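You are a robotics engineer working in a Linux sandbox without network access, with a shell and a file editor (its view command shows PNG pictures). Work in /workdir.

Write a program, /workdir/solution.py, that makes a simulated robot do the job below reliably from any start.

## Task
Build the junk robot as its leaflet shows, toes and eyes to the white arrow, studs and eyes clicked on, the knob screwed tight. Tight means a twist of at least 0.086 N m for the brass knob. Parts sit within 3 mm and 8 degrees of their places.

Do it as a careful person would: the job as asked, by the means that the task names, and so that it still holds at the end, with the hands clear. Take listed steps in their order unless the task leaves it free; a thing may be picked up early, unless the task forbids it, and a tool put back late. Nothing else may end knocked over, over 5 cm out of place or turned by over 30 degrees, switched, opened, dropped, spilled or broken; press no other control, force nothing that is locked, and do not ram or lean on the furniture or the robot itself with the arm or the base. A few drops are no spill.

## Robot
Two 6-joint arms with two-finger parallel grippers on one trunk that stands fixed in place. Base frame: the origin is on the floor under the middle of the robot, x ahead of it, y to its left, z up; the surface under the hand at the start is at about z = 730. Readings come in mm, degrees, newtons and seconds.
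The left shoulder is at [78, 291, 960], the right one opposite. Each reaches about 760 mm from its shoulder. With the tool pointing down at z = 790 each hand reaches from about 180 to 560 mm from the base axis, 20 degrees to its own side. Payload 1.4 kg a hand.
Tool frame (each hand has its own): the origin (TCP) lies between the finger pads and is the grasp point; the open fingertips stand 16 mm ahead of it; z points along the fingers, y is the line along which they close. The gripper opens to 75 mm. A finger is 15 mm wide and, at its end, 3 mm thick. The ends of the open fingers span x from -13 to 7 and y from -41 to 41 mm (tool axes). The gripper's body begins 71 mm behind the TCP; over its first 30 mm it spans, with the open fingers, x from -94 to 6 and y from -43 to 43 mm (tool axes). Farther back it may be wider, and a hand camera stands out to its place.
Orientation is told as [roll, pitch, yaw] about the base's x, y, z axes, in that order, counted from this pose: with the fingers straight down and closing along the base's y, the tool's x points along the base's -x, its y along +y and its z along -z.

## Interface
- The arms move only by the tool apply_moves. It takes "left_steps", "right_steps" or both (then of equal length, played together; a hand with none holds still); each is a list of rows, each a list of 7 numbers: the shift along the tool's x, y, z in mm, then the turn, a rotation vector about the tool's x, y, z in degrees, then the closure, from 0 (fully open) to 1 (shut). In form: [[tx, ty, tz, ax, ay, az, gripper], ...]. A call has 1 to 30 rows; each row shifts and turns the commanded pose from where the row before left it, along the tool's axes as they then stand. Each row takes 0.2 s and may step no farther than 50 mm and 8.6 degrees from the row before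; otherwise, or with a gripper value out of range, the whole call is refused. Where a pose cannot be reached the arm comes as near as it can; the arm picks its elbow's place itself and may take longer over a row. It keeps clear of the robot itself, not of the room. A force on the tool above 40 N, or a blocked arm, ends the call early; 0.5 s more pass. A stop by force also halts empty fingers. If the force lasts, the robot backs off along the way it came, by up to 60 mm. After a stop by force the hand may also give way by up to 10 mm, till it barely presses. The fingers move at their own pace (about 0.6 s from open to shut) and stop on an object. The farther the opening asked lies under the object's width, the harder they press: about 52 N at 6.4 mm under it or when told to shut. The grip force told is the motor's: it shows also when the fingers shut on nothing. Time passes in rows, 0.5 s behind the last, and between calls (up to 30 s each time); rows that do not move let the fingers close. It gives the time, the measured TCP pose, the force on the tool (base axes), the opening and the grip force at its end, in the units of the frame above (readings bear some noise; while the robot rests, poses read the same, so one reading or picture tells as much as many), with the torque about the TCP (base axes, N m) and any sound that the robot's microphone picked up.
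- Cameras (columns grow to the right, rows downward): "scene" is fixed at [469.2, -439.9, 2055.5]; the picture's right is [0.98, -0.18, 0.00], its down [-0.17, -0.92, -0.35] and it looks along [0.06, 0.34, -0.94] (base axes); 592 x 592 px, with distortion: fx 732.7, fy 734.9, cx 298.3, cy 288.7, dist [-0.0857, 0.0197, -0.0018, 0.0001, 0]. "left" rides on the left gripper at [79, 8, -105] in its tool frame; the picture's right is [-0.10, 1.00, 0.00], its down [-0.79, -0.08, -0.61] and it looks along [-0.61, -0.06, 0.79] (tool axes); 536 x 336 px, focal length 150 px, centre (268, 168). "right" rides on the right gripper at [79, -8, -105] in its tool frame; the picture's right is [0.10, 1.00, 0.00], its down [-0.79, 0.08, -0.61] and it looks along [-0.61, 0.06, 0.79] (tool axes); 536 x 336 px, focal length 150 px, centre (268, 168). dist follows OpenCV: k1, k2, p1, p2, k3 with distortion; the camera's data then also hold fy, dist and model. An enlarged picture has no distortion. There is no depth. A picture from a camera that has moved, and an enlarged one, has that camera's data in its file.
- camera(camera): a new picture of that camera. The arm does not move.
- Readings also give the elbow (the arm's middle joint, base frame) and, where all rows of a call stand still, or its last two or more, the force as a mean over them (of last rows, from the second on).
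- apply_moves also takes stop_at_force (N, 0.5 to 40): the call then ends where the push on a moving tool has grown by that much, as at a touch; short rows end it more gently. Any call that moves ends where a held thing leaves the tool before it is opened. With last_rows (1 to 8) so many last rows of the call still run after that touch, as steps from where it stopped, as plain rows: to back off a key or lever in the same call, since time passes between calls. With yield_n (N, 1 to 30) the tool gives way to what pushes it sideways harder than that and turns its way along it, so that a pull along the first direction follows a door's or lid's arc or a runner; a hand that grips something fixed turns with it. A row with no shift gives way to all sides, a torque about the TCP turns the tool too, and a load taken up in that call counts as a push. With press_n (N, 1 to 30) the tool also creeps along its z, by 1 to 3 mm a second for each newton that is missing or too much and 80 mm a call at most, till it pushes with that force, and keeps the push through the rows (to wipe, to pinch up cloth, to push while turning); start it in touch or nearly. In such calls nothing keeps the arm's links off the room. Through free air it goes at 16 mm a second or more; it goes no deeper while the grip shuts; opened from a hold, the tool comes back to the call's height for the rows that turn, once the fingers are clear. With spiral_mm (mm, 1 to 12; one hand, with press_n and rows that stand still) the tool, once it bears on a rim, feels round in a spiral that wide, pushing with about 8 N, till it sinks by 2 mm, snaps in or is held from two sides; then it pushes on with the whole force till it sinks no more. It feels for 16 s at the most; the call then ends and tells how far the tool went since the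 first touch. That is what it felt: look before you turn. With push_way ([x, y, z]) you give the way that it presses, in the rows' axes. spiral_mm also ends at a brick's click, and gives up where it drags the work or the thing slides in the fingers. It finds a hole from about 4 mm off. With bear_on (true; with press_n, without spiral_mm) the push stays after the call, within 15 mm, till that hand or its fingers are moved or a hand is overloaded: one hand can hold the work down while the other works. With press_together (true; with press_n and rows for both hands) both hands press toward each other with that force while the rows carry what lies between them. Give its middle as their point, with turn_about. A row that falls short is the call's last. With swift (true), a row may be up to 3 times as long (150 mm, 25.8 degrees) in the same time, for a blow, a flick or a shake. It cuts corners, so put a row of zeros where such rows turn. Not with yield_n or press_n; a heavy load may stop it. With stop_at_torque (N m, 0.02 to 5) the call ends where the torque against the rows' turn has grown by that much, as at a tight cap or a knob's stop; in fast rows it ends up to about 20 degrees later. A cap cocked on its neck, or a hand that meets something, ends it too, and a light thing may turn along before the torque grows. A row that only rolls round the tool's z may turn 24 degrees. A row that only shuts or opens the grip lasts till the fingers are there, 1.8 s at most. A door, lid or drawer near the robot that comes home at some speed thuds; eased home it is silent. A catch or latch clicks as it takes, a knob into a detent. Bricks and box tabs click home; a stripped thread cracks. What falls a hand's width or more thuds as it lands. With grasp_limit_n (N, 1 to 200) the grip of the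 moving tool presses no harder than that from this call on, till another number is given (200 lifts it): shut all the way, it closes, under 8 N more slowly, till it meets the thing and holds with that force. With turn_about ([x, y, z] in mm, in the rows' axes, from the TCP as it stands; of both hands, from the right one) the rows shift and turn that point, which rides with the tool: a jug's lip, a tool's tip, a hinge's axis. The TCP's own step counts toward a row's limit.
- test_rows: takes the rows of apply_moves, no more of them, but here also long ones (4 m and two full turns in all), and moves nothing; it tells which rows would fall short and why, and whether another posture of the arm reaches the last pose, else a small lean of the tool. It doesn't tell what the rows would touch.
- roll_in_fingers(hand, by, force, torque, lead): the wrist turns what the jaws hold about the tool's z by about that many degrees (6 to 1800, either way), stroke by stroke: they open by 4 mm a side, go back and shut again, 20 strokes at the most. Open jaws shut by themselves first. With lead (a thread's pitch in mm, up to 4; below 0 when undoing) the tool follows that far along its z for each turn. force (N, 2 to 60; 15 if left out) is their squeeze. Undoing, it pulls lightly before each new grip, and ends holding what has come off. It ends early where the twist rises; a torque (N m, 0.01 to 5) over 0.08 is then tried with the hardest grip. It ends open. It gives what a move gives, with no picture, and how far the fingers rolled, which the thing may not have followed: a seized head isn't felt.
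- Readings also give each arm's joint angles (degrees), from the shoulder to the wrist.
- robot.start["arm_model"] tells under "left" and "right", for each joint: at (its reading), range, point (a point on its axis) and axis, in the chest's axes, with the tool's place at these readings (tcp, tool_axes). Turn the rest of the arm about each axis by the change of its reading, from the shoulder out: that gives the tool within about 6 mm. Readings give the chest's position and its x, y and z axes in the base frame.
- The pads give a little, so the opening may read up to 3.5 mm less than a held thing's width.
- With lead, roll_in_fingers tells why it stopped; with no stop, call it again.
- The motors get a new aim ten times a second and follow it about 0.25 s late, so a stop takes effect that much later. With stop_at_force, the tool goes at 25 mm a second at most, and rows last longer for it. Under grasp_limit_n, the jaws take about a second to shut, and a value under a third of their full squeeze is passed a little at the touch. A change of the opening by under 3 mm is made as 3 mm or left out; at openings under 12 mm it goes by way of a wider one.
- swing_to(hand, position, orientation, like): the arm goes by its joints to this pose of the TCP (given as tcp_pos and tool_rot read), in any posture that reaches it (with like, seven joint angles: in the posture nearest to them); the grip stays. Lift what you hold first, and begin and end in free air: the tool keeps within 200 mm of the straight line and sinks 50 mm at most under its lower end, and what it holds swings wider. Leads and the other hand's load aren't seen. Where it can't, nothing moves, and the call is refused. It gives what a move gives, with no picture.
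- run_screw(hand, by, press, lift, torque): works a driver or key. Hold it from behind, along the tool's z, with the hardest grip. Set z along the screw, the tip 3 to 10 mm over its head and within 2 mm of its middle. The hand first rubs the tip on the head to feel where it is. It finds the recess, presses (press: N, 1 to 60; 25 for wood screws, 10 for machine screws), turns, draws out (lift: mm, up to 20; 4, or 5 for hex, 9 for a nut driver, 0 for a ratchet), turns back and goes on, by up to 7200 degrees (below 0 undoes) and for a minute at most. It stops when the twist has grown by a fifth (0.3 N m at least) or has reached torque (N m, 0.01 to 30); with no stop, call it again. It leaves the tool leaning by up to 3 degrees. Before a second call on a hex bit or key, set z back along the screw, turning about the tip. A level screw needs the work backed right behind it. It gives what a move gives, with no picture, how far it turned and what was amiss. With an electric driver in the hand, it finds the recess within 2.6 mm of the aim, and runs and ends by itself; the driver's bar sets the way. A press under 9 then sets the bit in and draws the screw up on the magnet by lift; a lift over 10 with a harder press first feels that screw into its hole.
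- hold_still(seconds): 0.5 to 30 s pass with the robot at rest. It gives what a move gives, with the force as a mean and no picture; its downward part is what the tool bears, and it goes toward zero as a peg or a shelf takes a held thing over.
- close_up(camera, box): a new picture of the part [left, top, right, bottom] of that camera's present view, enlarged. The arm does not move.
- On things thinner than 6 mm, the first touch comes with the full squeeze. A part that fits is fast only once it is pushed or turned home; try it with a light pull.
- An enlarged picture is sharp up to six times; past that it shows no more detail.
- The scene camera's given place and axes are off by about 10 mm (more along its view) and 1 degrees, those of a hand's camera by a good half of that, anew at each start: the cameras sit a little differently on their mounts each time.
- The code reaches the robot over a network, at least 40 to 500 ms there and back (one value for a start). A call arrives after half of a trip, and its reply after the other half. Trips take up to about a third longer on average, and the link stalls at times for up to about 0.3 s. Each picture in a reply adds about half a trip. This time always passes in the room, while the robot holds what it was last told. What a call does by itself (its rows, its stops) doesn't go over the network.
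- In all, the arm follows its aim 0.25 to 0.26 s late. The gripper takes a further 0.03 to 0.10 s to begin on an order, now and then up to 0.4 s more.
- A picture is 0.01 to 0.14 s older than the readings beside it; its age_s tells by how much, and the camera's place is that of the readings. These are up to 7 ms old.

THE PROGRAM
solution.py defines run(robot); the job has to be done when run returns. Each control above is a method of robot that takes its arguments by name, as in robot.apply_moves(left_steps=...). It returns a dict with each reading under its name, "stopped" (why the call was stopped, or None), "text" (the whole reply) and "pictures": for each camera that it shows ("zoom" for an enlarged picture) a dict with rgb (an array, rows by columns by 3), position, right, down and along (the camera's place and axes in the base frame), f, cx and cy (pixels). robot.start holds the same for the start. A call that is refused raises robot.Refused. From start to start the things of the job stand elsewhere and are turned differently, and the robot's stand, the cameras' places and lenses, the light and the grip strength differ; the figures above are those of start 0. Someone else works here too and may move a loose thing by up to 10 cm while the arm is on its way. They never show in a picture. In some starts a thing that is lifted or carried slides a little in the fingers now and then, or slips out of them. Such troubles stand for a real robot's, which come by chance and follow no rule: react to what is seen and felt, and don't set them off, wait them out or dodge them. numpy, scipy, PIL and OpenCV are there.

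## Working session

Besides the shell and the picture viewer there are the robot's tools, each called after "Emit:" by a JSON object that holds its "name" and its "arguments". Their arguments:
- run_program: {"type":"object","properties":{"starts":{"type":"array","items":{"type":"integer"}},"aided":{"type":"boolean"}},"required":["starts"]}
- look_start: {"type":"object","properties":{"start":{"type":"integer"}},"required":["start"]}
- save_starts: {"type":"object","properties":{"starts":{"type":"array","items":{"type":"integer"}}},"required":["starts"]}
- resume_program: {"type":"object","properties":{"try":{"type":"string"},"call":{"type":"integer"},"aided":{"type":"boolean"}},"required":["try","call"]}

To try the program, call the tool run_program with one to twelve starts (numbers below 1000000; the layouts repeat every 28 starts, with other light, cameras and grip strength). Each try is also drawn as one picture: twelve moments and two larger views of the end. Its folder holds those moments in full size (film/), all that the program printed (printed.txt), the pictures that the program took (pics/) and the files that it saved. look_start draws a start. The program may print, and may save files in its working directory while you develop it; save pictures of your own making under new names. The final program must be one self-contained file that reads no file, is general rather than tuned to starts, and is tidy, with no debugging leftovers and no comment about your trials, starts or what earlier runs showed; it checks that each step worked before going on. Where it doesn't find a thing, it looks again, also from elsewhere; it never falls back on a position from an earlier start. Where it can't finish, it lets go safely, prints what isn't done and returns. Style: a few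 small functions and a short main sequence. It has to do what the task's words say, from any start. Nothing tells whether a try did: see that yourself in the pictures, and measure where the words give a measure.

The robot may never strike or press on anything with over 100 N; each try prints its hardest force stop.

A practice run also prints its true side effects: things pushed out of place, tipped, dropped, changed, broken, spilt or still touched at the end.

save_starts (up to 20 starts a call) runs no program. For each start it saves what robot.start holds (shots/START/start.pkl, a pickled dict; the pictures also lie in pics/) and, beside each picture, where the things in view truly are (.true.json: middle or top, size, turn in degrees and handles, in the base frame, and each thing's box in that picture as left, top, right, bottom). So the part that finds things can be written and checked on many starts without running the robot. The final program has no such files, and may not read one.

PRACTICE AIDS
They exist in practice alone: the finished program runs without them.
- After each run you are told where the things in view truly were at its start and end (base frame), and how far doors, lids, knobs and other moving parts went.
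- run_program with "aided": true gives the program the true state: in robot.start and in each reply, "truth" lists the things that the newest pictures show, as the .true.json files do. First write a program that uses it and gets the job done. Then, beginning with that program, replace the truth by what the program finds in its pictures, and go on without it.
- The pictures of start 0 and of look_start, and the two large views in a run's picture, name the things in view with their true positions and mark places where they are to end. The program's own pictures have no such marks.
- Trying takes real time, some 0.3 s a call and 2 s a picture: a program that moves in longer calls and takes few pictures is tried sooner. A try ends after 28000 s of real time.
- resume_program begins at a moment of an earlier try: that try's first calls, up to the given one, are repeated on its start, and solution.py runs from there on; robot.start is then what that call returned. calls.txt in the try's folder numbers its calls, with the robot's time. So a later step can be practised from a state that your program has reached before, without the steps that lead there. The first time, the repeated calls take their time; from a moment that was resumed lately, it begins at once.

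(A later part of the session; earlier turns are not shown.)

```bash
cd /workdir/dev; cat src/8_find.py | tail -n +151; cat src/9d_job.py; cat lab.py
```

```text
def try_all_turns(view, body, screens):
    """Settle on its edges how a body is turned whose colours hardly tell."""
    def attempt(turn):
        body.T = body.T @ pose(rot(Z * turn * DEG))
        return fit([view], [body], {body: flat(1.5, 6)}, screens, (14, 5, 3))[0]

    keep_best([body], attempt, range(0, 360, 12))


def proposals(cell, view, kinds, screens):
    """Scored poses for parts of these kinds in one picture."""
    maps, found = colour_maps(cell, view, kinds, screens), []
    for kind in kinds:
        mask = sum(maps[piece.colour] for piece in kind.pieces[:1 + (kind is REEL)]) > 0.5
        mask = cv2.morphologyEx(np.uint8(mask), cv2.MORPH_OPEN, np.ones((2, 2)))
        for blob in cv2.connectedComponentsWithStats(cv2.dilate(mask, np.ones((2, 2))))[2][1:] * [2, 2, 2, 2, 4]:
            depth = (cell.board.T[2, 3] - view.camera.T[2, 3]) / ray(view, blob[:2] + blob[2:4] / 2)[2]
            if not 0.6 * kind.pieces[0].radius < np.sqrt(blob[4]) * depth / view.f < 3 * kind.radius:
                continue
            for _, lean, body in best_guesses(cell, view, maps, kind, blob[:4]):
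                tilt = 0.12 if lean or 0.1 < abs(body.T[2, 2]) < 0.99 else 1e-4
                for reaches in ((int(3 * view.f / depth) + 4, 4), (3, 3)):
                    settle(cell, body, view.camera.T[:3, 3])
                    score = fit([view], [body], {body: [1.5, 1.5, 0.01, tilt, tilt, 0.1]}, screens, reaches)[0]
                found.append((credit([view], body, screens, score), body))
    return found


def overlap(a, b):
    return any(p.distance(apply(inv(b.T) @ a.T, [q.centre for q in a.shape.pieces])).min() < 1
               for p in b.shape.pieces) or clearance([a], [b]) < -3


def recognise(cell, view):
    """Give a pose to each part that has none and that shows in a picture."""
    for large in (True, False):
        kinds = [k for k in dict.fromkeys(p.shape for p in cell.parts if p.T is None) if (k.radius > 30) == large]
        for score, body in sorted(proposals(cell, view, kinds, cell.screens()) if kinds else [], key=lambda f: -f[0]):
            lost = [p for p in cell.parts if p.T is None and p.shape is body.shape]
            taken = cell.resting() + [p for p in cell.phantoms if p.shape is body.shape]
            if lost and score > 0.3 and not any(overlap(body, p) for p in taken):
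                if body.shape is STAND:
                    try_all_turns(view, body, cell.screens())
                turn_right_way([view], body, cell.screens())
                as_laid_out = body.T[2, 2] > 0.9999 and not on_edge(cell, body) and not cell.arms[0].sightings
                lost[0].T, lost[0].sure = body.T, score > 0.5 and as_laid_out
                log("found", body.shape.name, score, body.centre, np.arccos(body.T[2, 2].clip(-1, 1)) / DEG, lost[0].sure)


def on_edge(cell, body):
    return np.ptp(ground(cell, apply(body.T, body.shape.corners))) > 0


def notice_changes(cell, view):
    """Forget the poses of those loose parts that a picture does not show where they were."""
    notice_turning(cell, view)
    for part in cell.loose():
        size = part.shape.radius * view.f / norm(part.centre - view.camera.T[:3, 3])
        if size < 8 or not view.inside(view.pixels(part.centre), size):
            continue
        body, screens = Body(part.shape, part.T), [b for b in cell.screens() if b is not part]
        if (len(surface(view, body, screens)[1]) > 0.5 * len(surface(view, body, [])[1]) + 5
                and colour_match([view], body, screens) < 0.2
                and fit([view], [body], {body: spread(1, 1)}, screens, (5, 3))[0] < 0.3):
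            log("gone", part.shape.name, part.centre)
            part.T, cell.changed = None, True


def notice_turning(cell, view):
    """Correct the poses of the stand and of the head on it where a picture clearly shows them otherwise."""
    def attempt(turn):
        if turn is None:
            return 1.2 * fit([view], bodies, {part: flat(0.5 * bool(play) + 0.01, 0.3)}, cell.screens(), (4, 3)).sum() + 0.15
        part.T = part.T @ pose(rot(Z * turn * DEG))
        return fit([view], bodies, {part: flat(play + 0.01, 10)}, cell.screens(), (25, 8, 4, 3)).sum() - abs(turn) / 500

    for part, play, turns in ((cell.stand, 3, [None, 0]), (cell.head, 0, [None, 0, -25, 25, -50, 50])):
        bodies, start = [p for p in cell.built() if p.rides(part)], part.T
        if bodies and cell.tin.rides(cell.stand):
            keep_best([part], attempt, turns, 0.75 * len(bodies))
            log("turned", part.shape.name, twist(start, part.T) / spread(1, 1)) if norm(twist(start, part.T) / spread(1, 1)) > 2 else 0


def survey(cell):
    """One sharp picture of the board and its surroundings, joined from enlarged ones."""
    camera = cell.scene
    spots = camera.pixels(apply(cell.board.T, [[x, y, z] for x in range(-380, 400, 20) for y in range(-220, 240, 20)
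                                               for z in (0, 100 * (abs(x) < 260 and abs(y) < 170))]))
    spots = spots[((spots > 0) & (spots < camera.size)).all(1)]
    side = max(camera.data["f"] * 250 / norm(cell.board.centre - camera.T[:3, 3]), camera.size[0] / 6.2)
    tiles = [camera.zoom(spots.min(0) + (n + 0.5) * side, side * 0.53) for n in np.unique((spots - spots.min(0)) // side, axis=0)]
    f = min(t.f for t in tiles)
    middle = np.max([t.middle * f / t.f for t in tiles], 0)
    size = (middle + np.max([(t.size - t.middle) * f / t.f for t in tiles], 0)).astype(int)
    rgb = np.zeros((*size[::-1], 3), np.uint8)
    for t in tiles:
        warp = np.c_[np.eye(2) * f / t.f, middle - t.middle * f / t.f]
        cv2.warpAffine(t.rgb, warp, size, rgb, cv2.INTER_LINEAR, cv2.BORDER_TRANSPARENT)
    return View({"rgb": rgb, "f": f, "cx": middle[0] + 0.5, "cy": middle[1] + 0.5}, camera)


def greenness(colours):
    red, blue, _ = tints(colours)
    return -(red + blue) / 2


def find_board(cell):
    """The board's pose, roughly: where, within the arms' reach, a grey rectangle of its size lies on the green table."""
    view, step = View(cell.scene.data, cell.scene), 6
    places = np.dstack(np.meshgrid(np.arange(50, 900, step), np.arange(-450, 550, step), BOARD_LEVEL))
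    colours = view.colours(cell.scene.pixels(places))
    green, lit = greenness(colours), (tints(colours)[2] > -0.7) & view.inside(cell.scene.pixels(places))
    grey = np.float32(np.sign(np.percentile(green[lit], 90) - 0.065 - green) * lit)
    reach, trials = np.min([norm((places - arm.shoulder)[..., :2]) for arm in cell.arms], 0) < 620, []
    for turn in np.arange(-90, 90, 2) * DEG:
        offsets = np.dstack(np.meshgrid(*[np.arange(-60, 61) * step] * 2)) @ rot(Z * turn)[:2, :2]
        outside = (abs(offsets) - BOARD.pieces[0].half[:2]).max(2)
        _, score, _, at = cv2.minMaxLoc(cv2.filter2D(grey, -1, -np.sign(outside) * (abs(outside) < 40)) * reach)
        trials.append((score, pose(rot(Z * turn), places[at[1], at[0]])))
    T = max(trials, key=lambda t: t[0])[1]
    log("board", [round(s) for s, P in sorted(trials, key=lambda t: -t[0]) if P is T or norm(P[:3, 3] - T[:3, 3]) > 40][:2])
    T = T if T[:3, 1] @ T[:3, 3] > 0 else T @ pose(rot(Z * np.pi))
    cell.board, cell.easel = Body(BOARD, T), Body(EASEL, T @ shift([30, 185, -12]))
    cell.fixed += [cell.board, cell.easel, Body(TABLE, T), Body(WALL, T)]


def find_easel(cell, view):
    """Where the leaflet stands: along its foot the table's green ends."""
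    def step(T):
        green = greenness(view.colours(view.pixels(apply(T, strips))))
        return np.minimum(green[:2].mean(0) - green[2:].mean(0), 0.1).sum()

    strips = np.dstack(np.meshgrid(np.arange(-210, 211, 10), [-7, -3, 3, 7], 0))
    cell.easel.T = max((cell.board.T @ pose(rot(Z * turn * DEG), (x, y, -12)) for turn in range(-16, 17)
                        for x in range(-100, 160, 15) for y in range(195, 300, 3)), key=step)


def balance(cell, view):
    """Set a camera's gain so that the board looks middle grey."""
    view.camera.gain *= 128 / np.median(surface(view, cell.board, cell.screens())[0], 0)


def align_scene(cell):
    """Correct the scene camera's pose on the board's edges, then find the parts."""
    whole, free = cell.scene.view(cell.board.centre, 360), {cell.scene: [7, 7, 15, .012, .012, .015]}
    keep_best([cell.scene], lambda _: fit([whole], [cell.board], free, cell.screens(), (40, 12, 4, 3))[0], range(4))
    view = survey(cell)
    log("board", fit([view], [cell.board], {cell.scene: [5, 5, 8, .004, .004, .002]}, cell.screens(), (6, 4, 3)))
    balance(cell, view)
    find_easel(cell, whole)
    recognise(cell, view)
def leaflet(cell):
    """The seats, in the leaflet's order."""
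    stand, tin, head = cell.stand, cell.tin, cell.head
    return [*[Seat(kind, stand, (x, 0, z), 98.2 - z) for kind, z in ((SHOE, 16), (REEL, 28), (CHINA, 60)) for x in (-19, 19)],
            Seat(TIN, stand, (0, 0, 74), 24.2),
            *[Seat(STUD, tin, (x, 0, 70), 7) for x in (-29, 29)],
            Seat(COG, tin, (0, -22, 42), 15, FRONT),
            *[Seat(LIMB, tin, (37 * s, 0, 49), 20, rot(Z * s * np.pi / 2) @ FRONT) for s in (-1, 1)],
            Seat(COLLAR, tin, (0, 0, 70), 94.4), Seat(HEAD, tin, (0, 0, 82), 82.4),
            *[Seat(EYEBALL, head, (x, -18, 23), 7, FRONT) for x in (12.5, -12.5)],
            *[Seat(kind, tin, (0, 0, z), 164.4 - z) for kind, z in ((DOME, 118), (BLUE, 140), (KNOB, 154))]]


def get_ready(cell):
    """Find the board, learn how the cameras and the arms are off, and find the parts."""
    find_board(cell)
    for arm in cell.arms:
        arm.resync()
        measure_mount(arm)
    persist(cell, park)
    align_scene(cell)
    for arm in cell.arms:
        persist(cell, calibrate, arm)
    persist(cell, look_round, [part.shape for part in cell.parts])


def persist(cell, step, *arguments):
    """Try a step until it has worked, shunning the postures in which it failed."""
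    for arm in cell.arms:
        arm.mishaps = []
    for _ in range(np.clip(cell.patience, 2, 8)):
        try:
            for arm in cell.arms:
                arm.resync()
            free_hands(cell)
            return step(cell, *arguments)
        except Exception as trouble:
            print(f"Trying again: {trouble}")
            cell.changed, cell.patience = True, cell.patience - 1
            for arm in cell.arms:
                arm.mishaps.append(arm.q)
    raise Trouble("too many mishaps")


def agenda(seats):
    """The seats in order; those whose parts may have shifted meanwhile come up again."""
    head, knob = next(seat for seat in seats if seat.kind is HEAD), seats[-1]
    return seats[:-3] + [head] + seats[-3:] + [head, knob] * 2 + [seat for seat in seats if seat.kind in (COG, LIMB)]


def run(robot):
    cell = Cell(robot)
    steps = agenda(cell.seats)
    try:
        get_ready(cell)
        while steps:
            persist(cell, mount, steps[0])
            steps.pop(0)
        print("The junk robot is built.")
    except Trouble as trouble:
        print(f"Giving up ({trouble}). Not done:", ", ".join(seat.kind.name for seat in cell.seats if seat in steps))
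    with suppress(Trouble):
        persist(cell, park)


"""dev harness: call counting, checkpoints, overlays"""
from dv import *
import traceback,io
cv2.setNumThreads(1)
SHAPES={id(v):k for k,v in vars(main).items() if isinstance(v,Shape)}
class Bot:
    cap=limit=1e9
    def __init__(s,robot): s._r=robot;s.n=0;s.start=robot.start;s.Refused=robot.Refused;s.clock=0;s.last=None
    def __getattr__(s,name):
        def f(**k):
            if s.n>s.limit or time.time()-T0>s.cap: raise Stop()
            s.n+=1
            try: r=getattr(s._r,name)(**k)
            except s.Refused: _log('REFUSED',name);raise
            s.clock=r.get('clock',s.clock);s.last=r
            for l in r['text'].split('\n'):
                if any(w in l.lower() for w in('sound','heard','click','thud','crack','short','meet')): _log('SOUND',l[:200])
            return r
        return f
BOT=None;OUT=None
class Pk(pickle.Pickler):
    def persistent_id(s,o): return 'bot' if isinstance(o,Bot) else SHAPES.get(id(o)) if isinstance(o,Shape) else None
class Un(pickle.Unpickler):
    def persistent_load(s,k): return BOT if k=='bot' else getattr(main,k)
def ckpt(*o):
    Pk(open(f'ck{BOT.n}.pkl','wb')).dump((BOT.n,o));_log(f'== ckpt clock {BOT.clock:.0f} cpu {time.process_time():.0f} real {time.time()-T0:.0f}')
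def load(path):
    n,o=Un(open(path,'rb')).load()
    if BOT: BOT.n=n
    return o
def begin(robot):
    global BOT,T0;BOT=Bot(robot);T0=time.time();os.makedirs('ov',exist_ok=True);os.makedirs('st',exist_ok=True);return BOT
def _snap(tag,cell,views,bodies):
    Image.fromarray(np.hstack([label(draw(v,bodies,cell.screens())[:336],f'{BOT.n} {tag}') for v in views])).save(f'ov/{BOT.n:04}_{tag}.jpg',quality=88)
def _log(*a): print(f'#{BOT.n if BOT else 0}',*[np.round(x,2) if isinstance(x,(float,np.floating,np.ndarray)) else x for x in a],flush=True,file=OUT)
main.snap=snap=_snap;main.log=log=_log
def pack(v): return dict(rgb=v.rgb,f=v.f,cx=v.middle[0]+.5,cy=v.middle[1]+.5,T=v.camera.T.copy(),cam=v.camera.name,gain=v.camera.gain.copy())

_play,_glide=Arm.play,Arm.glide
def _rec(x): pickle.dump(x,open('moves.pkl','ab'))
def play(s,commands,**o):
    q,t=s.q,s.told;r=_play(s,commands,**o)
    _rec(dict(n=BOT.n,side=s.side,q0=q,told=t,cmd=np.array(commands),q1=s.q,f=s.force,m=r[s.side+'_moment'],held=s.held and s.held.shape.name,o=o,by=sys._getframe(1).f_code.co_name,goal=getattr(s,'_goal',None),lead=s.lead.copy(),stopped=r['stopped']));s._goal=None
    return r
def glide(s,way,*a,**o):
    s._goal=(way[-1],a,o);return _glide(s,way,*a,**o)
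Arm.play,Arm.glide=play,glide
def resume(robot,path):
    global CELL;begin(robot);cell,seats=load('/workdir/runs/'+path);CELL=cell
    return cell,seats

_zoom=Camera.zoom;CELL=None
_init=Cell.__init__
def init(s,r):
    global CELL;_init(s,r);CELL=s
Cell.__init__=init
class Pk2(Pk):
    def persistent_id(s,o): return 'Z' if isinstance(o,np.ndarray) and o.size>50000 else Pk.persistent_id(s,o)
def zoom(s,*a):
    v=_zoom(s,*a)
    if CELL and os.path.isdir('st'):
        Pk2(open(f'st/{BOT.n}.pkl','wb')).dump((CELL,s.name,v.f,v.middle,cv2.imencode('.png',v.rgb)[1].tobytes()))
    return v
Camera.zoom=zoom
def up(cell):
    for a in cell.arms:
        if not hasattr(a,'aim'): a.aim=frames(a.told)[-1]
    return cell
def state(run,*ns,frozen=False):
    """cell as it was at the last of these pictures, and the views"""
    o=[Un(open(f'/workdir/runs/{run}/st/{n}.pkl','rb')).load() for n in ns];cell=o[-1][0]
    cam=lambda c,name:next(x for x in [c.scene]+[a.camera for a in c.arms] if x.name==name)
    return cell,[View(dict(rgb=cv2.imdecode(np.frombuffer(png,np.uint8),1),f=f,cx=m[0]+.5,cy=m[1]+.5),cam(c if frozen else cell,name)) for c,name,f,m,png in o]


class Stop(BaseException): pass
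def whole(robot,path=None,which=None,cap=115):
    """the whole job with checkpoints; the long log goes to log.txt"""
    global OUT;import resource
    OUT=open('log.txt','w');notes=[];Bot.cap=cap*60
    def say(*a):
        if sys.exc_info()[1] is not None and not isinstance(sys.exc_info()[1],(Trouble,Stop)): traceback.print_exc(file=OUT);notes.append('BUG')
        _log('!!',*a);notes.append(f'#{BOT.n} '+' '.join(map(str,a)).replace('Trying again: ','').replace('the ','')[:48])
    main.print=say;done=0
    try:
        if path: cell,seats=resume(robot,path)
        else: cell=Cell(begin(robot));seats=cell.seats;get_ready(cell);ckpt(cell,seats)
        for s in agenda(seats) if which is None else [seats[i] for i in which]:
            _log('==== seat',seats.index(s),s.kind.name);Bot.limit=BOT.n+500
            try: persist(cell,mount,s);done+=1
            except (Trouble,Stop):
                say('GAVE UP',s.kind.name);Bot.limit=1e9;cell.changed=True
                if s.kind not in (STUD,COG,LIMB,EYEBALL) or seats[-1].part or time.time()-T0>Bot.cap: break
            ckpt(cell,seats)
        persist(cell,park)
    except Stop: notes.append('TIME CAP')
    except Exception: traceback.print_exc(file=OUT);OUT.flush();notes.append(traceback.format_exc(limit=-1)[-300:])
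    print('; '.join(notes)[-500:]);print(f'done {done} cpu {time.process_time():.0f} real {time.time()-T0:.0f} MB {resource.getrusage(0).ru_maxrss//1024}')
def moves(run):
    f=open(f'/workdir/runs/{run}/moves.pkl','rb');o={}
    try:
        while 1: m=pickle.load(f);o[m['n']]=m
    except EOFError: return o
```

```bash
cd /workdir/dev; cat src/6_arm.py
```

```text
# ---------------------------------------------------------------- the arms

LINKS = ((Z, (0, 0, 0)), (Y, (20, 0, 0)), (Y, (0, 0, 264)), (Y, (245, 0, 60)), (Z, (74, 0, 0)), (X, (0, 0, 0)))
FLANGE = pose(rot(Y * np.pi / 2), (166.35, 0, -44.05))
LOWEST = np.array([-100, -80, -54, -80, -81, -111]) * DEG
HIGHEST = np.array([100, 110, 79, 81, 81, 111]) * DEG
FRICTION = np.array([0.45, 1.4, 1.1, 1.0, 0.9, 0.75]) * DEG
STIFFNESS = np.array([75, 78, 80, 13, 13, 13]) * 1000.0
BREAKAWAY = np.array([0.7, 2.6, 2.1, 1.7, 1.3, 1.4]) * DEG


def frames(q):
    """The poses of an arm's links and, last, of its tool, seen from its shoulder."""
    chain = [np.eye(4)]
    for (axis, offset), turn in zip(LINKS, q):
        chain.append(chain[-1] @ pose(rot(axis * turn), offset))
    return chain[1:] + [chain[-1] @ FLANGE]


def joints(T):
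    """The joint angles for one tool pose or many, seen from the shoulder; beyond the limits where out of reach."""
    def turned(a, b, by):
        return a * np.cos(by) + b * np.sin(by), b * np.cos(by) - a * np.sin(by)

    x, y, z, p = T[..., :3, :].T
    wrist = p - 166.35 * z - 44.05 * x
    swing = heading(wrist)
    (zx, zy), (yx, yy) = turned(z[0], z[1], swing), turned(y[0], y[1], swing)
    pitch, aside = np.arctan2(-z[2], zx), np.pi / 2 - arccos(zy)
    yz, yx = turned(y[2], yx, pitch)
    out, up = np.hypot(*wrist[:2]) - 20 - 74 * np.cos(pitch), wrist[2] + 74 * np.sin(pitch)
    upper, fore, span = 264, np.hypot(245, 60), np.hypot(out, up)
    shoulder = np.arctan2(out, up) - arccos((upper ** 2 + span ** 2 - fore ** 2) / (2 * upper * span))
    elbow = np.arctan2(245, -60) - arccos((upper ** 2 + fore ** 2 - span ** 2) / (2 * upper * fore))
    return np.array([swing, shoulder, elbow, pitch - shoulder - elbow, aside, np.arctan2(yz, turned(yx, yy, aside)[1])]).T


def levers(q):
    """The lever in metres with which the hand's weight bears on each joint."""
    q, pitch = q.T, q[..., 1:4].sum(-1)
    wrist, none = (0.074 + 0.09 * np.cos(q[4])) * np.cos(pitch), 0 * pitch
    elbow = wrist / 2 + 0.252 * np.cos(q[1] + q[2] - 0.24)
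    return np.array([none, elbow + 0.4 * np.sin(q[1]), elbow, wrist, -0.09 * np.sin(q[4]) * np.sin(pitch), none]).T


def leeway(q):
    """How far the joints are from their limits, and the wrist from the first joint's axis; below zero where q cannot be taken."""
    upper, lower = q[..., 1], q[..., 1] + q[..., 2]
    ahead = 264 * np.sin(upper) + 245 * np.cos(lower) + 60 * np.sin(lower)
    return np.minimum(np.minimum(q - LOWEST, HIGHEST - q).min(-1), (ahead - 35) / 100)


def fingers(T, gap):
    return [Body(FINGER, T @ pose(np.diag([1, s, 1]), Y * s * gap / 2)) for s in (1, -1)]


class Camera(Body):
    def __init__(self, robot, name):
        self.robot, self.name, self.data = robot, name, robot.start["pictures"][name]
        axes = Rotation.from_matrix(np.array([self.data[k] for k in ("right", "down", "along")]).T)
        super().__init__(None, pose(axes.as_matrix(), self.data["position"]))
        self.size, self.gain = np.array(self.data["rgb"].shape[1::-1]), np.ones(3, np.float32)

    def pixels(self, points):
        c = apply(inv(self.T), points)
        u = c[..., :2] / np.maximum(c[..., 2:], 1)
        u = u * (1 + self.data.get("dist", [0])[0] * np.minimum(norm(u), 1)[..., None] ** 2)
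        return u * self.data["f"] + [self.data["cx"], self.data["cy"]]

    def zoom(self, middle, half):
        half = self.size * np.clip(np.max(half / self.size), 1 / 12, 1 / 2)
        middle = np.clip(middle, half, self.size - half)
        corners = [int(round(v)) for v in (*(middle - half), *(middle + half))]
        return View(self.robot.close_up(camera=self.name, box=corners)["pictures"]["zoom"], self)

    def view(self, centre, radius):
        """A picture of what lies within a radius of a point."""
        pixels = self.pixels(centre + radius * np.vstack([self.T[:3, :2].T, -self.T[:3, :2].T]))
        return self.zoom(pixels.mean(0), np.ptp(pixels, axis=0) / 2)


class Arm:
    """One arm: its readings, what it was told, and how its true pose differs from the one read."""

    def __init__(self, robot, side, crew):
        self.robot, self.side, self.crew, self.sign = robot, side, crew, 1 if side == "left" else -1
        self.shoulder, self.camera = np.array([60.0, 300 * self.sign, 960]), Camera(robot, side)
        self.errors, self.bias, self.sightings = np.zeros(21), np.zeros(6), []
        self.lead, self.breakaway = np.array([-FRICTION, FRICTION]), np.array([BREAKAWAY, BREAKAWAY])
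        self.held, self.opening, self.clicks = None, 75.0, 0
        self.trunk, self.berth, self.mishaps = Body(TRUNK, np.eye(4)), 18, []
        self.mount = inv(shift(self.shoulder) @ self.pose_read(robot.start)) @ self.camera.T
        self.read(robot.start)
        self.told, self.aim = self.q, frames(self.q)[-1]

    def pose_read(self, reply):
        R = Rotation.from_euler("xyz", reply[self.side + "_tool_rot"], degrees=True).as_matrix() @ DOWN
        return pose(R, reply[self.side + "_tcp_pos"] - self.shoulder)

    def read(self, reply):
        self.q, self.gap = joints(self.pose_read(reply)), reply[self.side + "_finger_gap"]
        self.force = np.array(reply[self.side + "_contact_force"])
        self.refresh()

    def refresh(self):
        self.camera.T = self.tool(self.q) @ self.mount

    @property
    def T(self):
        return self.camera.T @ inv(self.mount)

    @property
    def hold(self):
        """The pose of the held part in the tool's frame."""
        return self.mount @ self.held.local

    def believe_camera(self):
        """Take the camera's fitted pose as true for the postures near this one."""
        self.bias = self.bias + (self.solve(self.T) - self.q).clip(-0.1, 0.1)

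    def links(self, q, errors=None):
        e = self.errors if errors is None else errors
        q = q + e[3:9] + (self.bias if errors is None else 0)
        chain = shift(self.shoulder + e[:3]) @ frames(q + e[9:15] * levers(q))
        chain[-1] = chain[-1] @ pose(rot(e[18:]), e[15:18])
        return chain

    def tool(self, q):
        """Where the tool truly is when the joints read q."""
        return self.links(q)[-1]

    def solve(self, T):
        """What the joints read when the tool truly is at T."""
        e = self.errors
        q = joints(shift(-self.shoulder - e[:3]) @ T @ inv(pose(rot(e[18:]), e[15:18])))
        return q - e[9:15] * levers(q) - e[3:9] - self.bias

    def strain(self, T):
        """How unwelcome the posture for a tool pose is: near the joints' limits, or near one in which a step failed."""
        q = self.solve(T)
        spare, luck = leeway(q), sum(np.exp(-(norm(q - mishap) / 0.5) ** 2) for mishap in self.mishaps)
        cost = np.exp(-abs(spare) / (6 * DEG)) + 0.15 * q[..., 4] ** 2 + 0.045 * q[..., 5] ** 2 + 0.7 * luck
        return np.where(spare < 0, np.inf, cost)

    def hand(self, T, gap):
        return fingers(T, gap) + [Body(HAND, T), Body(STALK, T), Body(LENS, T @ self.mount)]

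    def bodies(self, q=None, gap=None, laden=True):
        chain = self.links(self.q if q is None else q)
        load = [Body(self.held.shape, chain[-1] @ self.hold)] if self.held and laden else []
        return self.hand(chain[-1], gap or self.gap) + load + [Body(WRIST, chain[3]), Body(FOREARM, chain[2])]

    def whole(self, q=None, laden=True):
        """All of the arm, with the berth that the other arm has to give it."""
        upper = Body(UPPER_ARM, self.links(self.q if q is None else q)[1])
        return [Body(b.shape, b.T, self.berth) for b in self.bodies(q, laden=laden) + [upper]]

    def call(self, control, **arguments):
        try:
            reply = getattr(self.robot, control)(**arguments)
        except self.robot.Refused as refusal:
            raise Trouble(refusal) from None
        for arm in self.crew:
            arm.read(reply)
        self.clicks += any(sound in str(reply.get("heard")) for sound in ("snap", "click"))
        return reply

    def resync(self):
        """Make the commanded pose known again: it becomes the pose read, as it does for both arms when a call is stopped."""
        q, T = self.q, frames(self.q)[-1]
        turn = Rotation.from_matrix(T[:3, :3] @ DOWN).as_euler("xyz", degrees=True)
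        with suppress(Trouble):
            self.call("swing_to", hand=self.side, position=(T[:3, 3] + self.shoulder).tolist(), orientation=turn.tolist())
            self.told, self.aim = q, T

    def row(self, q):
        """The row that takes the commanded pose to a posture. Rows count to two decimals only."""
        step = inv(self.aim) @ frames(q)[-1]
        row = np.r_[step[:3, 3], rotvec(step[:3, :3]) / DEG].round(2)
        self.told, self.aim = q, rigid(self.aim @ pose(rot(row[3:] * DEG), row[:3]))
        return [*row.tolist(), 1 - self.opening / 75]

    def play(self, commands, **options):
        """Send joint commands, one a row."""
        path = [self.told]
        for q in commands:
            x = twist(frames(path[-1])[-1], frames(q)[-1])
            path += list(np.linspace(path[-1], q, int(max(norm(x[:3]) / 47, norm(x[3:]) / DEG / 8.2)) + 2)[1:])
        for first in range(1, len(path), 30):
            reply = self.call("apply_moves", **{self.side + "_steps": [self.row(q) for q in path[first:first + 30]]}, **options)
            if reply["stopped"] or "short by" in reply["text"]:
                self.trunk.berth += 4 * ("robot's body" in reply["text"])
                for arm in self.crew:
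                    arm.berth += 4 * ("other arm" in reply["text"])
                    arm.told, arm.aim = arm.q, frames(arm.q)[-1]
                    arm.resync()
                raise Trouble(reply["stopped"]) if reply["stopped"] else Blocked(f"the {self.side} arm falls short")
        return reply

    def glide(self, way, pace=30.0, free=True):
        """Go through joint waypoints at pace mm a row, leading each joint by its friction."""
        if leeway(np.array(way)).min() < min(leeway(self.q), 0) - 5 * DEG:
            raise Blocked(f"the {self.side} arm would pass its limits")
        path = [self.q]
        for q in np.clip(way, LOWEST - 3 * DEG, HIGHEST + 3 * DEG):
            d = abs(q - path[-1])
            lengths = [twist(frames(a)[-1], frames(a + (q - path[-1]) / 20)[-1]) for a in np.linspace(path[-1], q, 4)]
            rows = max(max(norm(t[:3]), norm(t[3:]) * 300) for t in lengths) * 20 / pace
            path += list(np.linspace(path[-1], q, int(max(rows, d.max() * 150 / pace)) + 2)[1:])
        path, sense, turned = np.array(path), np.zeros(6), self.q
        commands = []
        for n in range(1, len(path)):
            ahead = np.where(abs(path[n] - turned) > 0.1 * DEG, np.sign(path[n] - turned), 0)
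            sense, turned = np.where(ahead, ahead, sense), np.where(ahead, path[n], turned)
            lead = self.lead.mean(0) + sense * np.ptp(self.lead, axis=0) / 2
            if n == 1 or abs(lead - (commands[-1] - path[n - 1])).max() > DEG:
                commands.append(path[n - 1] + (self.lead.mean(0) + lead) / 2)
            commands.append(path[n] + lead)
        reply = self.play(commands + [commands[-1]] * 2 + [path[-1] + self.lead.mean(0)])
        if abs(path[-1] - self.q).max() > (5 if free else 14) * DEG:
            self.play([self.q] * 2)
            raise Trouble(f"the {self.side} arm has met something")
        if free:
            miss = np.clip(path[-1] - self.q, -0.6 * DEG, 0.6 * DEG)
            self.lead += 0.5 * miss * [sense < 0, sense > 0]
            self.lead = np.clip(self.lead * [[-1], [1]], 0.1 * FRICTION, 2.2 * FRICTION) * [[-1], [1]]
        return reply

    def go(self, T, pace, free=True):
        """Take the tool to a pose by the straight way."""
        x = twist(self.T, T)
        count = int(max(norm(x[:3]), norm(x[3:]) * 150) / 15) + 1
        return self.glide([self.solve(twisted(self.T, x * (n + 1) / count)) for n in range(count)], pace, free)

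    def circle(self, centre, turn, pace, sink=0.0):
        """Swing the tool round the upright line through a point."""
        poses = [shift(-Z * sink) @ about(centre, Z * t) @ self.T for t in np.linspace(0, turn, int(abs(turn) * 4) + 2)]
        return self.glide([self.solve(T) for T in poses[1:]], pace, False)

    def nudge(self, change):
        """Turn joints by a fraction of a degree, each with a short pulse past its friction."""
        before, side, sense = self.q, (change > 0).astype(int), np.sign(change)
        rest = before + self.lead.mean(0)
        self.play([rest + sense * self.breakaway[side, range(6)] + 2 * np.clip(change, -0.8 * DEG, 0.8 * DEG), rest + change])
        self.breakaway[side, range(6)] += np.clip(1.2 * sense * (change - (self.q - before)), -0.4 * DEG, 0.3 * DEG)
        self.breakaway = np.clip(self.breakaway, 0.4 * BREAKAWAY, 1.7 * BREAKAWAY)

    def sway(self, q, point):
        """How a point (in the tool's frame) moves with each joint."""
        chain = self.links(q)
        axes = [T[:3, :3] @ axis for T, (axis, _) in zip(chain, LINKS)]
        return np.cross(axes, apply(chain[-1], point) - chain[:-1, :3, 3])

    def stroke(self, q, point, way):
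        """The one joint that moves a point most nearly that way: its turn for a mm, and the way it truly goes."""
        sway = self.sway(q, point)
        n = np.argmax(abs(sway @ way) / (norm(sway) + 25))
        sense = np.sign(sway[n] @ way)
        return np.eye(6)[n] * sense / norm(sway[n]), unit(sway[n]) * sense

    def trim(self, goal, points, axis, across, along):
        """Nudge the tool until points (in the tool's frame) are where the goal has them, within the two tolerances."""
        W = ((EYE - np.outer(axis, axis)) / across + np.outer(axis, axis) / along) / np.sqrt(len(points))
        wrist, misses = [3, 4, 5][:1 + len(points)], []
        for n in range(14):
            miss = ((apply(goal, points) - apply(self.T, points)) @ W).ravel()
            misses.append(norm(miss))
            if misses[-1] < 1 or n > np.argmin(misses) + 5 or leeway(self.q) < -2.5 * DEG:
                break
            J, choices = np.hstack([self.sway(self.q, point) @ W for point in points]), []
            for used, price in ((wrist, 0), (wrist + [0], 0.3), (wrist + [1], 0.6), (wrist + [2], 0.6)):
                change = np.zeros(6)
                change[used] = np.linalg.solve(J[used] @ J[used].T + 200 * np.eye(len(used)), J[used] @ miss)
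                choices.append((norm(change @ J - miss) ** 2 + 800 * change @ change + price, change))
            change = min(choices, key=lambda c: c[0])[1]
            self.nudge(change * (norm(J) * abs(change) > 0.4) / max(1, abs(change).max() / (1.5 * DEG)))
        log("  trim" if misses[-1] < 1 else "  trim failed", n, np.linalg.solve(W, miss[:3]))

    def push(self, force, point, wiggle=0.0):
        """Press with a force at a point (in the tool's frame), circling with another across it; then ease off."""
        across = wiggle * unit(np.cross(force, X + Y + Z))
        held = [force + rot(unit(force) * n * np.pi / 3) @ across * min(0.4 + n / 8, 1) for n in range(14 if wiggle else 2)]
        forces = np.vstack([np.linspace(0, force, int(norm(force) / 2) + 2), held, np.outer([1, 0.7, 0.4, 0.1], force)])
        return self.play(self.q + self.lead.mean(0) + forces @ self.sway(self.q, point).T / STIFFNESS)

    def grip(self, opening, **options):
        self.opening = float(np.clip(opening, 0, 75))
        return self.play([self.told], **options)
```

```bash
cd /workdir/dev; cat src/7_cell.py
```

```text
# ---------------------------------------------------------------- the workplace

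OPEN = 16.0
FIRM = 200
TIGHT = 0.086
HOME = 1.8


class Part(Body):
    """One of the things of the job; it is sure once the pictures leave no doubt about how it lies."""

    def __init__(self, kind):
        super().__init__(kind, None)
        self.regrips, self.sure = 0, False


class Cell:
    """The robot and what it knows of the things around it."""

    def __init__(self, robot):
        self.scene, self.arms = Camera(robot, "scene"), []
        self.parts = [Part(k) for k in (STAND, SHOE, SHOE, REEL, REEL, CHINA, CHINA, TIN, STUD, STUD, COG, LIMB, LIMB,
                                        COLLAR, HEAD, EYEBALL, EYEBALL, DOME, BLUE, KNOB)]
        self.stand, self.tin, self.head = (next(p for p in self.parts if p.shape is k) for k in (STAND, TIN, HEAD))
        self.arms += [Arm(robot, side, self.arms) for side in ("left", "right")]
        self.board, self.easel, self.fixed = None, None, []
        self.seats, self.phantoms, self.changed, self.patience = leaflet(self), [], False, 30

    def other(self, arm):
        return self.arms[arm is self.arms[0]]

    def resting(self, *but):
        return [p for p in self.parts if p.T is not None and p not in but and all(p is not a.held for a in self.arms)]

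    def built(self, *but):
        return [p for p in self.resting(*but) if p.rides(self.stand)]

    def loose(self, *kinds):
        return [p for p in self.resting(self.stand) if not p.carrier and p.shape in (kinds or [p.shape])]

    def obstacles(self, arm, *but):
        return [arm.trunk] + self.fixed + self.resting(*but)

    def screens(self):
        """All that may hide something from a camera."""
        bodies = [p for p in self.parts if p.T is not None] + [self.board, self.arms[0].trunk]
        for arm in self.arms:
            for body in arm.whole(laden=False):
                body.attach(arm.camera)
                bodies.append(body)
        return bodies


def margins(arm, q, obstacles):
    """An arm's clearance from things and, apart from that, from the robot itself with its wide berth."""
    gaps, wide = clearances(arm.bodies(q), obstacles, 15).min(0), np.array([b.berth > 15 for b in obstacles])
    return np.array([gaps[~wide].min(), gaps[wide].min()])


def way_is_free(arm, a, b, obstacles, slack):
    """Whether the straight way between two postures keeps clear; near its ends, slack will do."""
    length = abs(b - a) @ [450, 400, 350, 240, 170, 130]
    for t in RANDOM.permutation(np.linspace(0, 1, int(length / 28) + 3)[1:-1]):
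        wanted = np.minimum(slack[0] + t * length / 15, slack[1] + (1 - t) * length / 15).clip(max=14)
        if (margins(arm, a + t * (b - a), obstacles) < wanted).any():
            return False
    return True


def escape(arm, q, obstacles, legs=3):
    """Postures on a way from q out into the open, in a few straight legs."""
    def gaps_at(posture):
        return clearances(arm.bodies(posture), obstacles, OPEN)

    def want(gaps):
        return OPEN - gaps[:, ~wide].min() + max(8 - gaps[:, wide].min(), 0) / 2

    T, wide, start = arm.tool(q), np.array([b.berth > 15 for b in obstacles]), gaps_at(q)
    back, trials = -T[:3, 2], [(want(start) + 2, [q])]
    along = (T @ arm.hold)[:3, 2] if arm.held else T[:3, 0] * np.sign(T[2, 0])
    aside = unit(np.cross(Z, T[:3, 3] - arm.shoulder))
    ways = [back, Z, back + Z, back * [1, 1, 0.1], along, along + back, back - along, aside, -aside, X, X + Z]
    for way in unit(np.array(ways)) if legs and want(start) > 0 else ():
        path, gaps, least, harm = [q], start, start, 0
        while want(gaps) > 0 and len(path) < 14 and harm + 0.3 * len(path) < min(cost for cost, _ in trials):
            path = path + [arm.solve(shift(way * 10 * len(path)) @ T)]
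            if leeway(path[-1]) < min(leeway(q), -DEG):
                break
            gaps = gaps_at(path[-1])
            least = np.minimum(least, gaps)
            harm = 5 * (np.minimum(start, np.where(wide, 2, 6)) - least).max(initial=0)
            trials += [(want(gaps) + 0.3 * len(path) + harm, path)] * int(want(gaps) < want(start))
    path = min(trials, key=lambda t: t[0])[1]
    return path + escape(arm, path[-1], obstacles, legs - 1)[1:] if len(path) > 1 else path


def step_aside(arm, q, attempt):
    """A posture near q: at first one straight above it, later also one drawn in or shifted at random."""
    choice = RANDOM.integers(3) * (attempt > 7)
    if choice == 1:
        drawn_in = np.r_[q[0], RANDOM.uniform([-60, -10, 0], [0, 40, 60]) * DEG, q[4:] * RANDOM.uniform(0.5, 1)]
        return q + RANDOM.uniform(0.1, 1) * (drawn_in - q)
    way = RANDOM.normal(0, 45, 3) if choice else Z * RANDOM.uniform(20, min(50 + 25 * attempt, 240))
    return arm.solve(shift(way) @ arm.tool(q))


def route(arm, start, goal, obstacles):
    """Joint waypoints from one posture to another around the obstacles, or None. Ways grow from both ends until they meet."""
    def branch(path):
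        return path, margins(arm, path[-1], obstacles) - 2

    def joins(a, b):
        return way_is_free(arm, a[0][-1], b[0][-1], obstacles, (a[1], b[1]))

    trees = [branch([start])], [branch([goal])]
    if joins(trees[0][0], trees[1][0]):
        return [goal]
    for attempt in range(500):
        own, other = trees[attempt % 2], trees[1 - attempt % 2]
        parent = own[RANDOM.integers(len(own)) * (attempt > 20)]
        new = branch(parent[0] + [step_aside(arm, parent[0][-1], attempt)])
        if leeway(new[0][-1]) > 0 and (new[1] >= np.minimum(12, parent[1])).all() and joins(parent, new):
            own.append(new)
            for partner in other[:1] + other[1:][-2:]:
                if joins(new, partner):
                    return (new[0] + partner[0][::-1])[::1 - attempt % 2 * 2][1:]
    return None


def move(cell, arm, goal):
    """Take an arm to a posture, round all that is in its way."""
    if goal is arm.q:
        return
    other, way = cell.other(arm).whole(), None
    obstacles = cell.obstacles(arm) + other
    if clearance(arm.whole(goal), other) > -15:
        out, home = escape(arm, arm.q, obstacles), escape(arm, goal, obstacles)[::-1]
        way = route(arm, out[-1], home[0], obstacles)
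    if way is None:
        raise Blocked(f"no free way for the {arm.side} arm")
    arm.bias = arm.bias * np.exp(-(norm(goal - arm.q) / 0.5) ** 2)
    for leg, pace in ((out[1:], 10), (way, 25 if arm.held else 33), (home[1:], 10)):
        if leg:
            arm.glide(leg, pace)


def travel(cell, arm, goal):
    """Take an arm to a posture; the other arm makes room where it has to."""
    try:
        move(cell, arm, goal)
    except Blocked:
        move(cell, cell.other(arm), folded(cell, cell.other(arm)))
        move(cell, arm, goal)


def set_fingers(cell, arm, opening):
    """Open or shut the empty fingers, in a place where they meet nothing on their way."""
    for attempt in range(200 * (abs(opening - arm.opening) > 1)):
        q, obstacles = step_aside(arm, arm.q, attempt) if attempt else arm.q, cell.obstacles(arm)
        sweep = [finger for gap in np.linspace(arm.gap, opening, 6) for finger in fingers(arm.tool(q), gap)]
        if clearance(sweep, obstacles[1:]) > 10 and (not attempt or leeway(q) > 0 and clearance(arm.bodies(q), obstacles) > 10):
            travel(cell, arm, q)
            return arm.grip(opening)
    if abs(opening - arm.opening) > 1:
        raise Blocked(f"no room for the {arm.side} fingers")


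def folded(cell, arm):
    """The posture in which an arm is at its side, out of the scene camera's view of the board."""
    postures = [np.array([swing * arm.sign, -25, 25, 70, 0, 0]) * DEG for swing in range(75, 0, -15)]
    return next((q for q in postures if clearance(arm.bodies(q), [arm.trunk] + cell.fixed) > 10), postures[-1])


def park(cell, *arms):
    for arm in arms or cell.arms:
        if abs(folded(cell, arm) - arm.q).max() > 3 * DEG:
            travel(cell, arm, folded(cell, arm))


def aiming(arm, target, distance, bearing, lean, dip=0.0):
    """The posture whose camera looks at a target from a distance, the tool leaning toward a bearing."""
    R = rot(Z * bearing) @ rot(-Y * lean) @ DOWN
    sight = R @ rot(Y * dip) @ arm.mount[:3, 2]
    return arm.solve(pose(R, target - distance * sight - R @ arm.mount[:3, 3]))


def measure_mount(arm):
    """Find where a hand's camera truly sits, from its pictures of the fingers."""
    def attempt(_):
        return [fit([view], pair, {lens: doubt * spread(1, 0.09)}, [Body(HAND, shift(Z * 2))], reaches).min()
                for (view, pair), doubt, reaches in zip(shots, (6, 2), ((70, 20, 8, 3), (20, 8, 4, 3)))][-1]

    lens, shots = Body(None, arm.mount), []
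    lens.gain = arm.camera.gain
    for opening in (25, 70):
        arm.grip(opening)
        shots.append((arm.camera.view(apply(arm.T, [0, 0, 4]), 36), fingers(np.eye(4), arm.gap)))
        shots[-1][0].camera = lens
    keep_best([lens], attempt, range(5))
    arm.mount = lens.T
    arm.refresh()


def learn_errors(arm):
    """Fit the arm's error model to the places where its camera was found."""
    scale = np.r_[25, 25, 3, [3 * DEG] * 6, np.array([0.01, 2, 3, 6, 6, 0.01]) * DEG, spread(1, 0.4)]

    def misses(x):
        return np.array([twist(arm.links(q, x * scale)[-1] @ arm.mount, T) / spread(1, 0.23) for q, T in arm.sightings])

    x = arm.errors / scale
    for _ in range(4):
        now = misses(x)
        trust = 1 / np.sqrt(1 + (norm(now) / max(2 * np.median(norm(now)), 3)) ** 4)[:, None]
        J = np.array([((misses(x + 1e-3 * e) - now) * trust).ravel() / 1e-3 for e in np.eye(len(x))])
        x = x - np.linalg.solve(J @ J.T + np.eye(len(x)), J @ (now * trust).ravel() + x)
    arm.errors, arm.bias = x * scale, np.zeros(6)
    arm.refresh()


def calibrate(cell, arm):
    """Look at the board from many sides and learn how the arm's readings are off."""
    def sighting(doubt):
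        reach, free = int(view.f * doubt / 60) + 7, {arm.camera: doubt * spread(1, 0.17)}
        return np.sort(fit([view], marks, free, cell.screens(), (reach, reach // 3, 4, 3)))[-6:].mean()

    marks, wanted = [cell.board] + cell.resting(), 12
    park(cell, cell.other(arm))
    for _ in range(2000):
        known = len(arm.sightings)
        target = apply(cell.board.T, RANDOM.uniform([-130, -80, 0], [130, 80, 0]))
        bearing = heading(target - arm.shoulder) + (known > 1) * RANDOM.uniform(0.2, 1.3) * (-1) ** (known // 3)
        q = aiming(arm, target, RANDOM.uniform(220, 420), bearing, RANDOM.uniform(-15, 25 + 40 * (known > 2)) * DEG,
                   RANDOM.uniform(15, 35) * DEG)
        berth = 70 if known < 3 else 35
        if leeway(q) < 2 * DEG or clearance(arm.bodies(q), cell.obstacles(arm), berth) < berth:
            continue
        travel(cell, arm, q)
        view = arm.camera.view(target, 170)
        if known < 2:
            balance(cell, view)
        if keep_best([arm.camera], sighting, [16 if known == 0 else 6 if known < 4 else 3] * 4, 0.6) > 0.5:
            arm.sightings.append((arm.q, arm.camera.T))
            learn_errors(arm)
            arm.trunk.T = about(arm.shoulder, Z * arm.errors[3] / 2) @ shift(arm.errors[:3])
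        if len(arm.sightings) == wanted:
            log(arm.errors[:3], arm.errors[3:15] / DEG, arm.errors[15:18], arm.errors[18:] / DEG)
            return
    raise Trouble(f"the {arm.side} camera does not find the board")


def snap(*a):
    pass


def log(*a):
    print(*[np.round(x, 2) if isinstance(x, (float, np.ndarray)) else x for x in a], flush=True)
```

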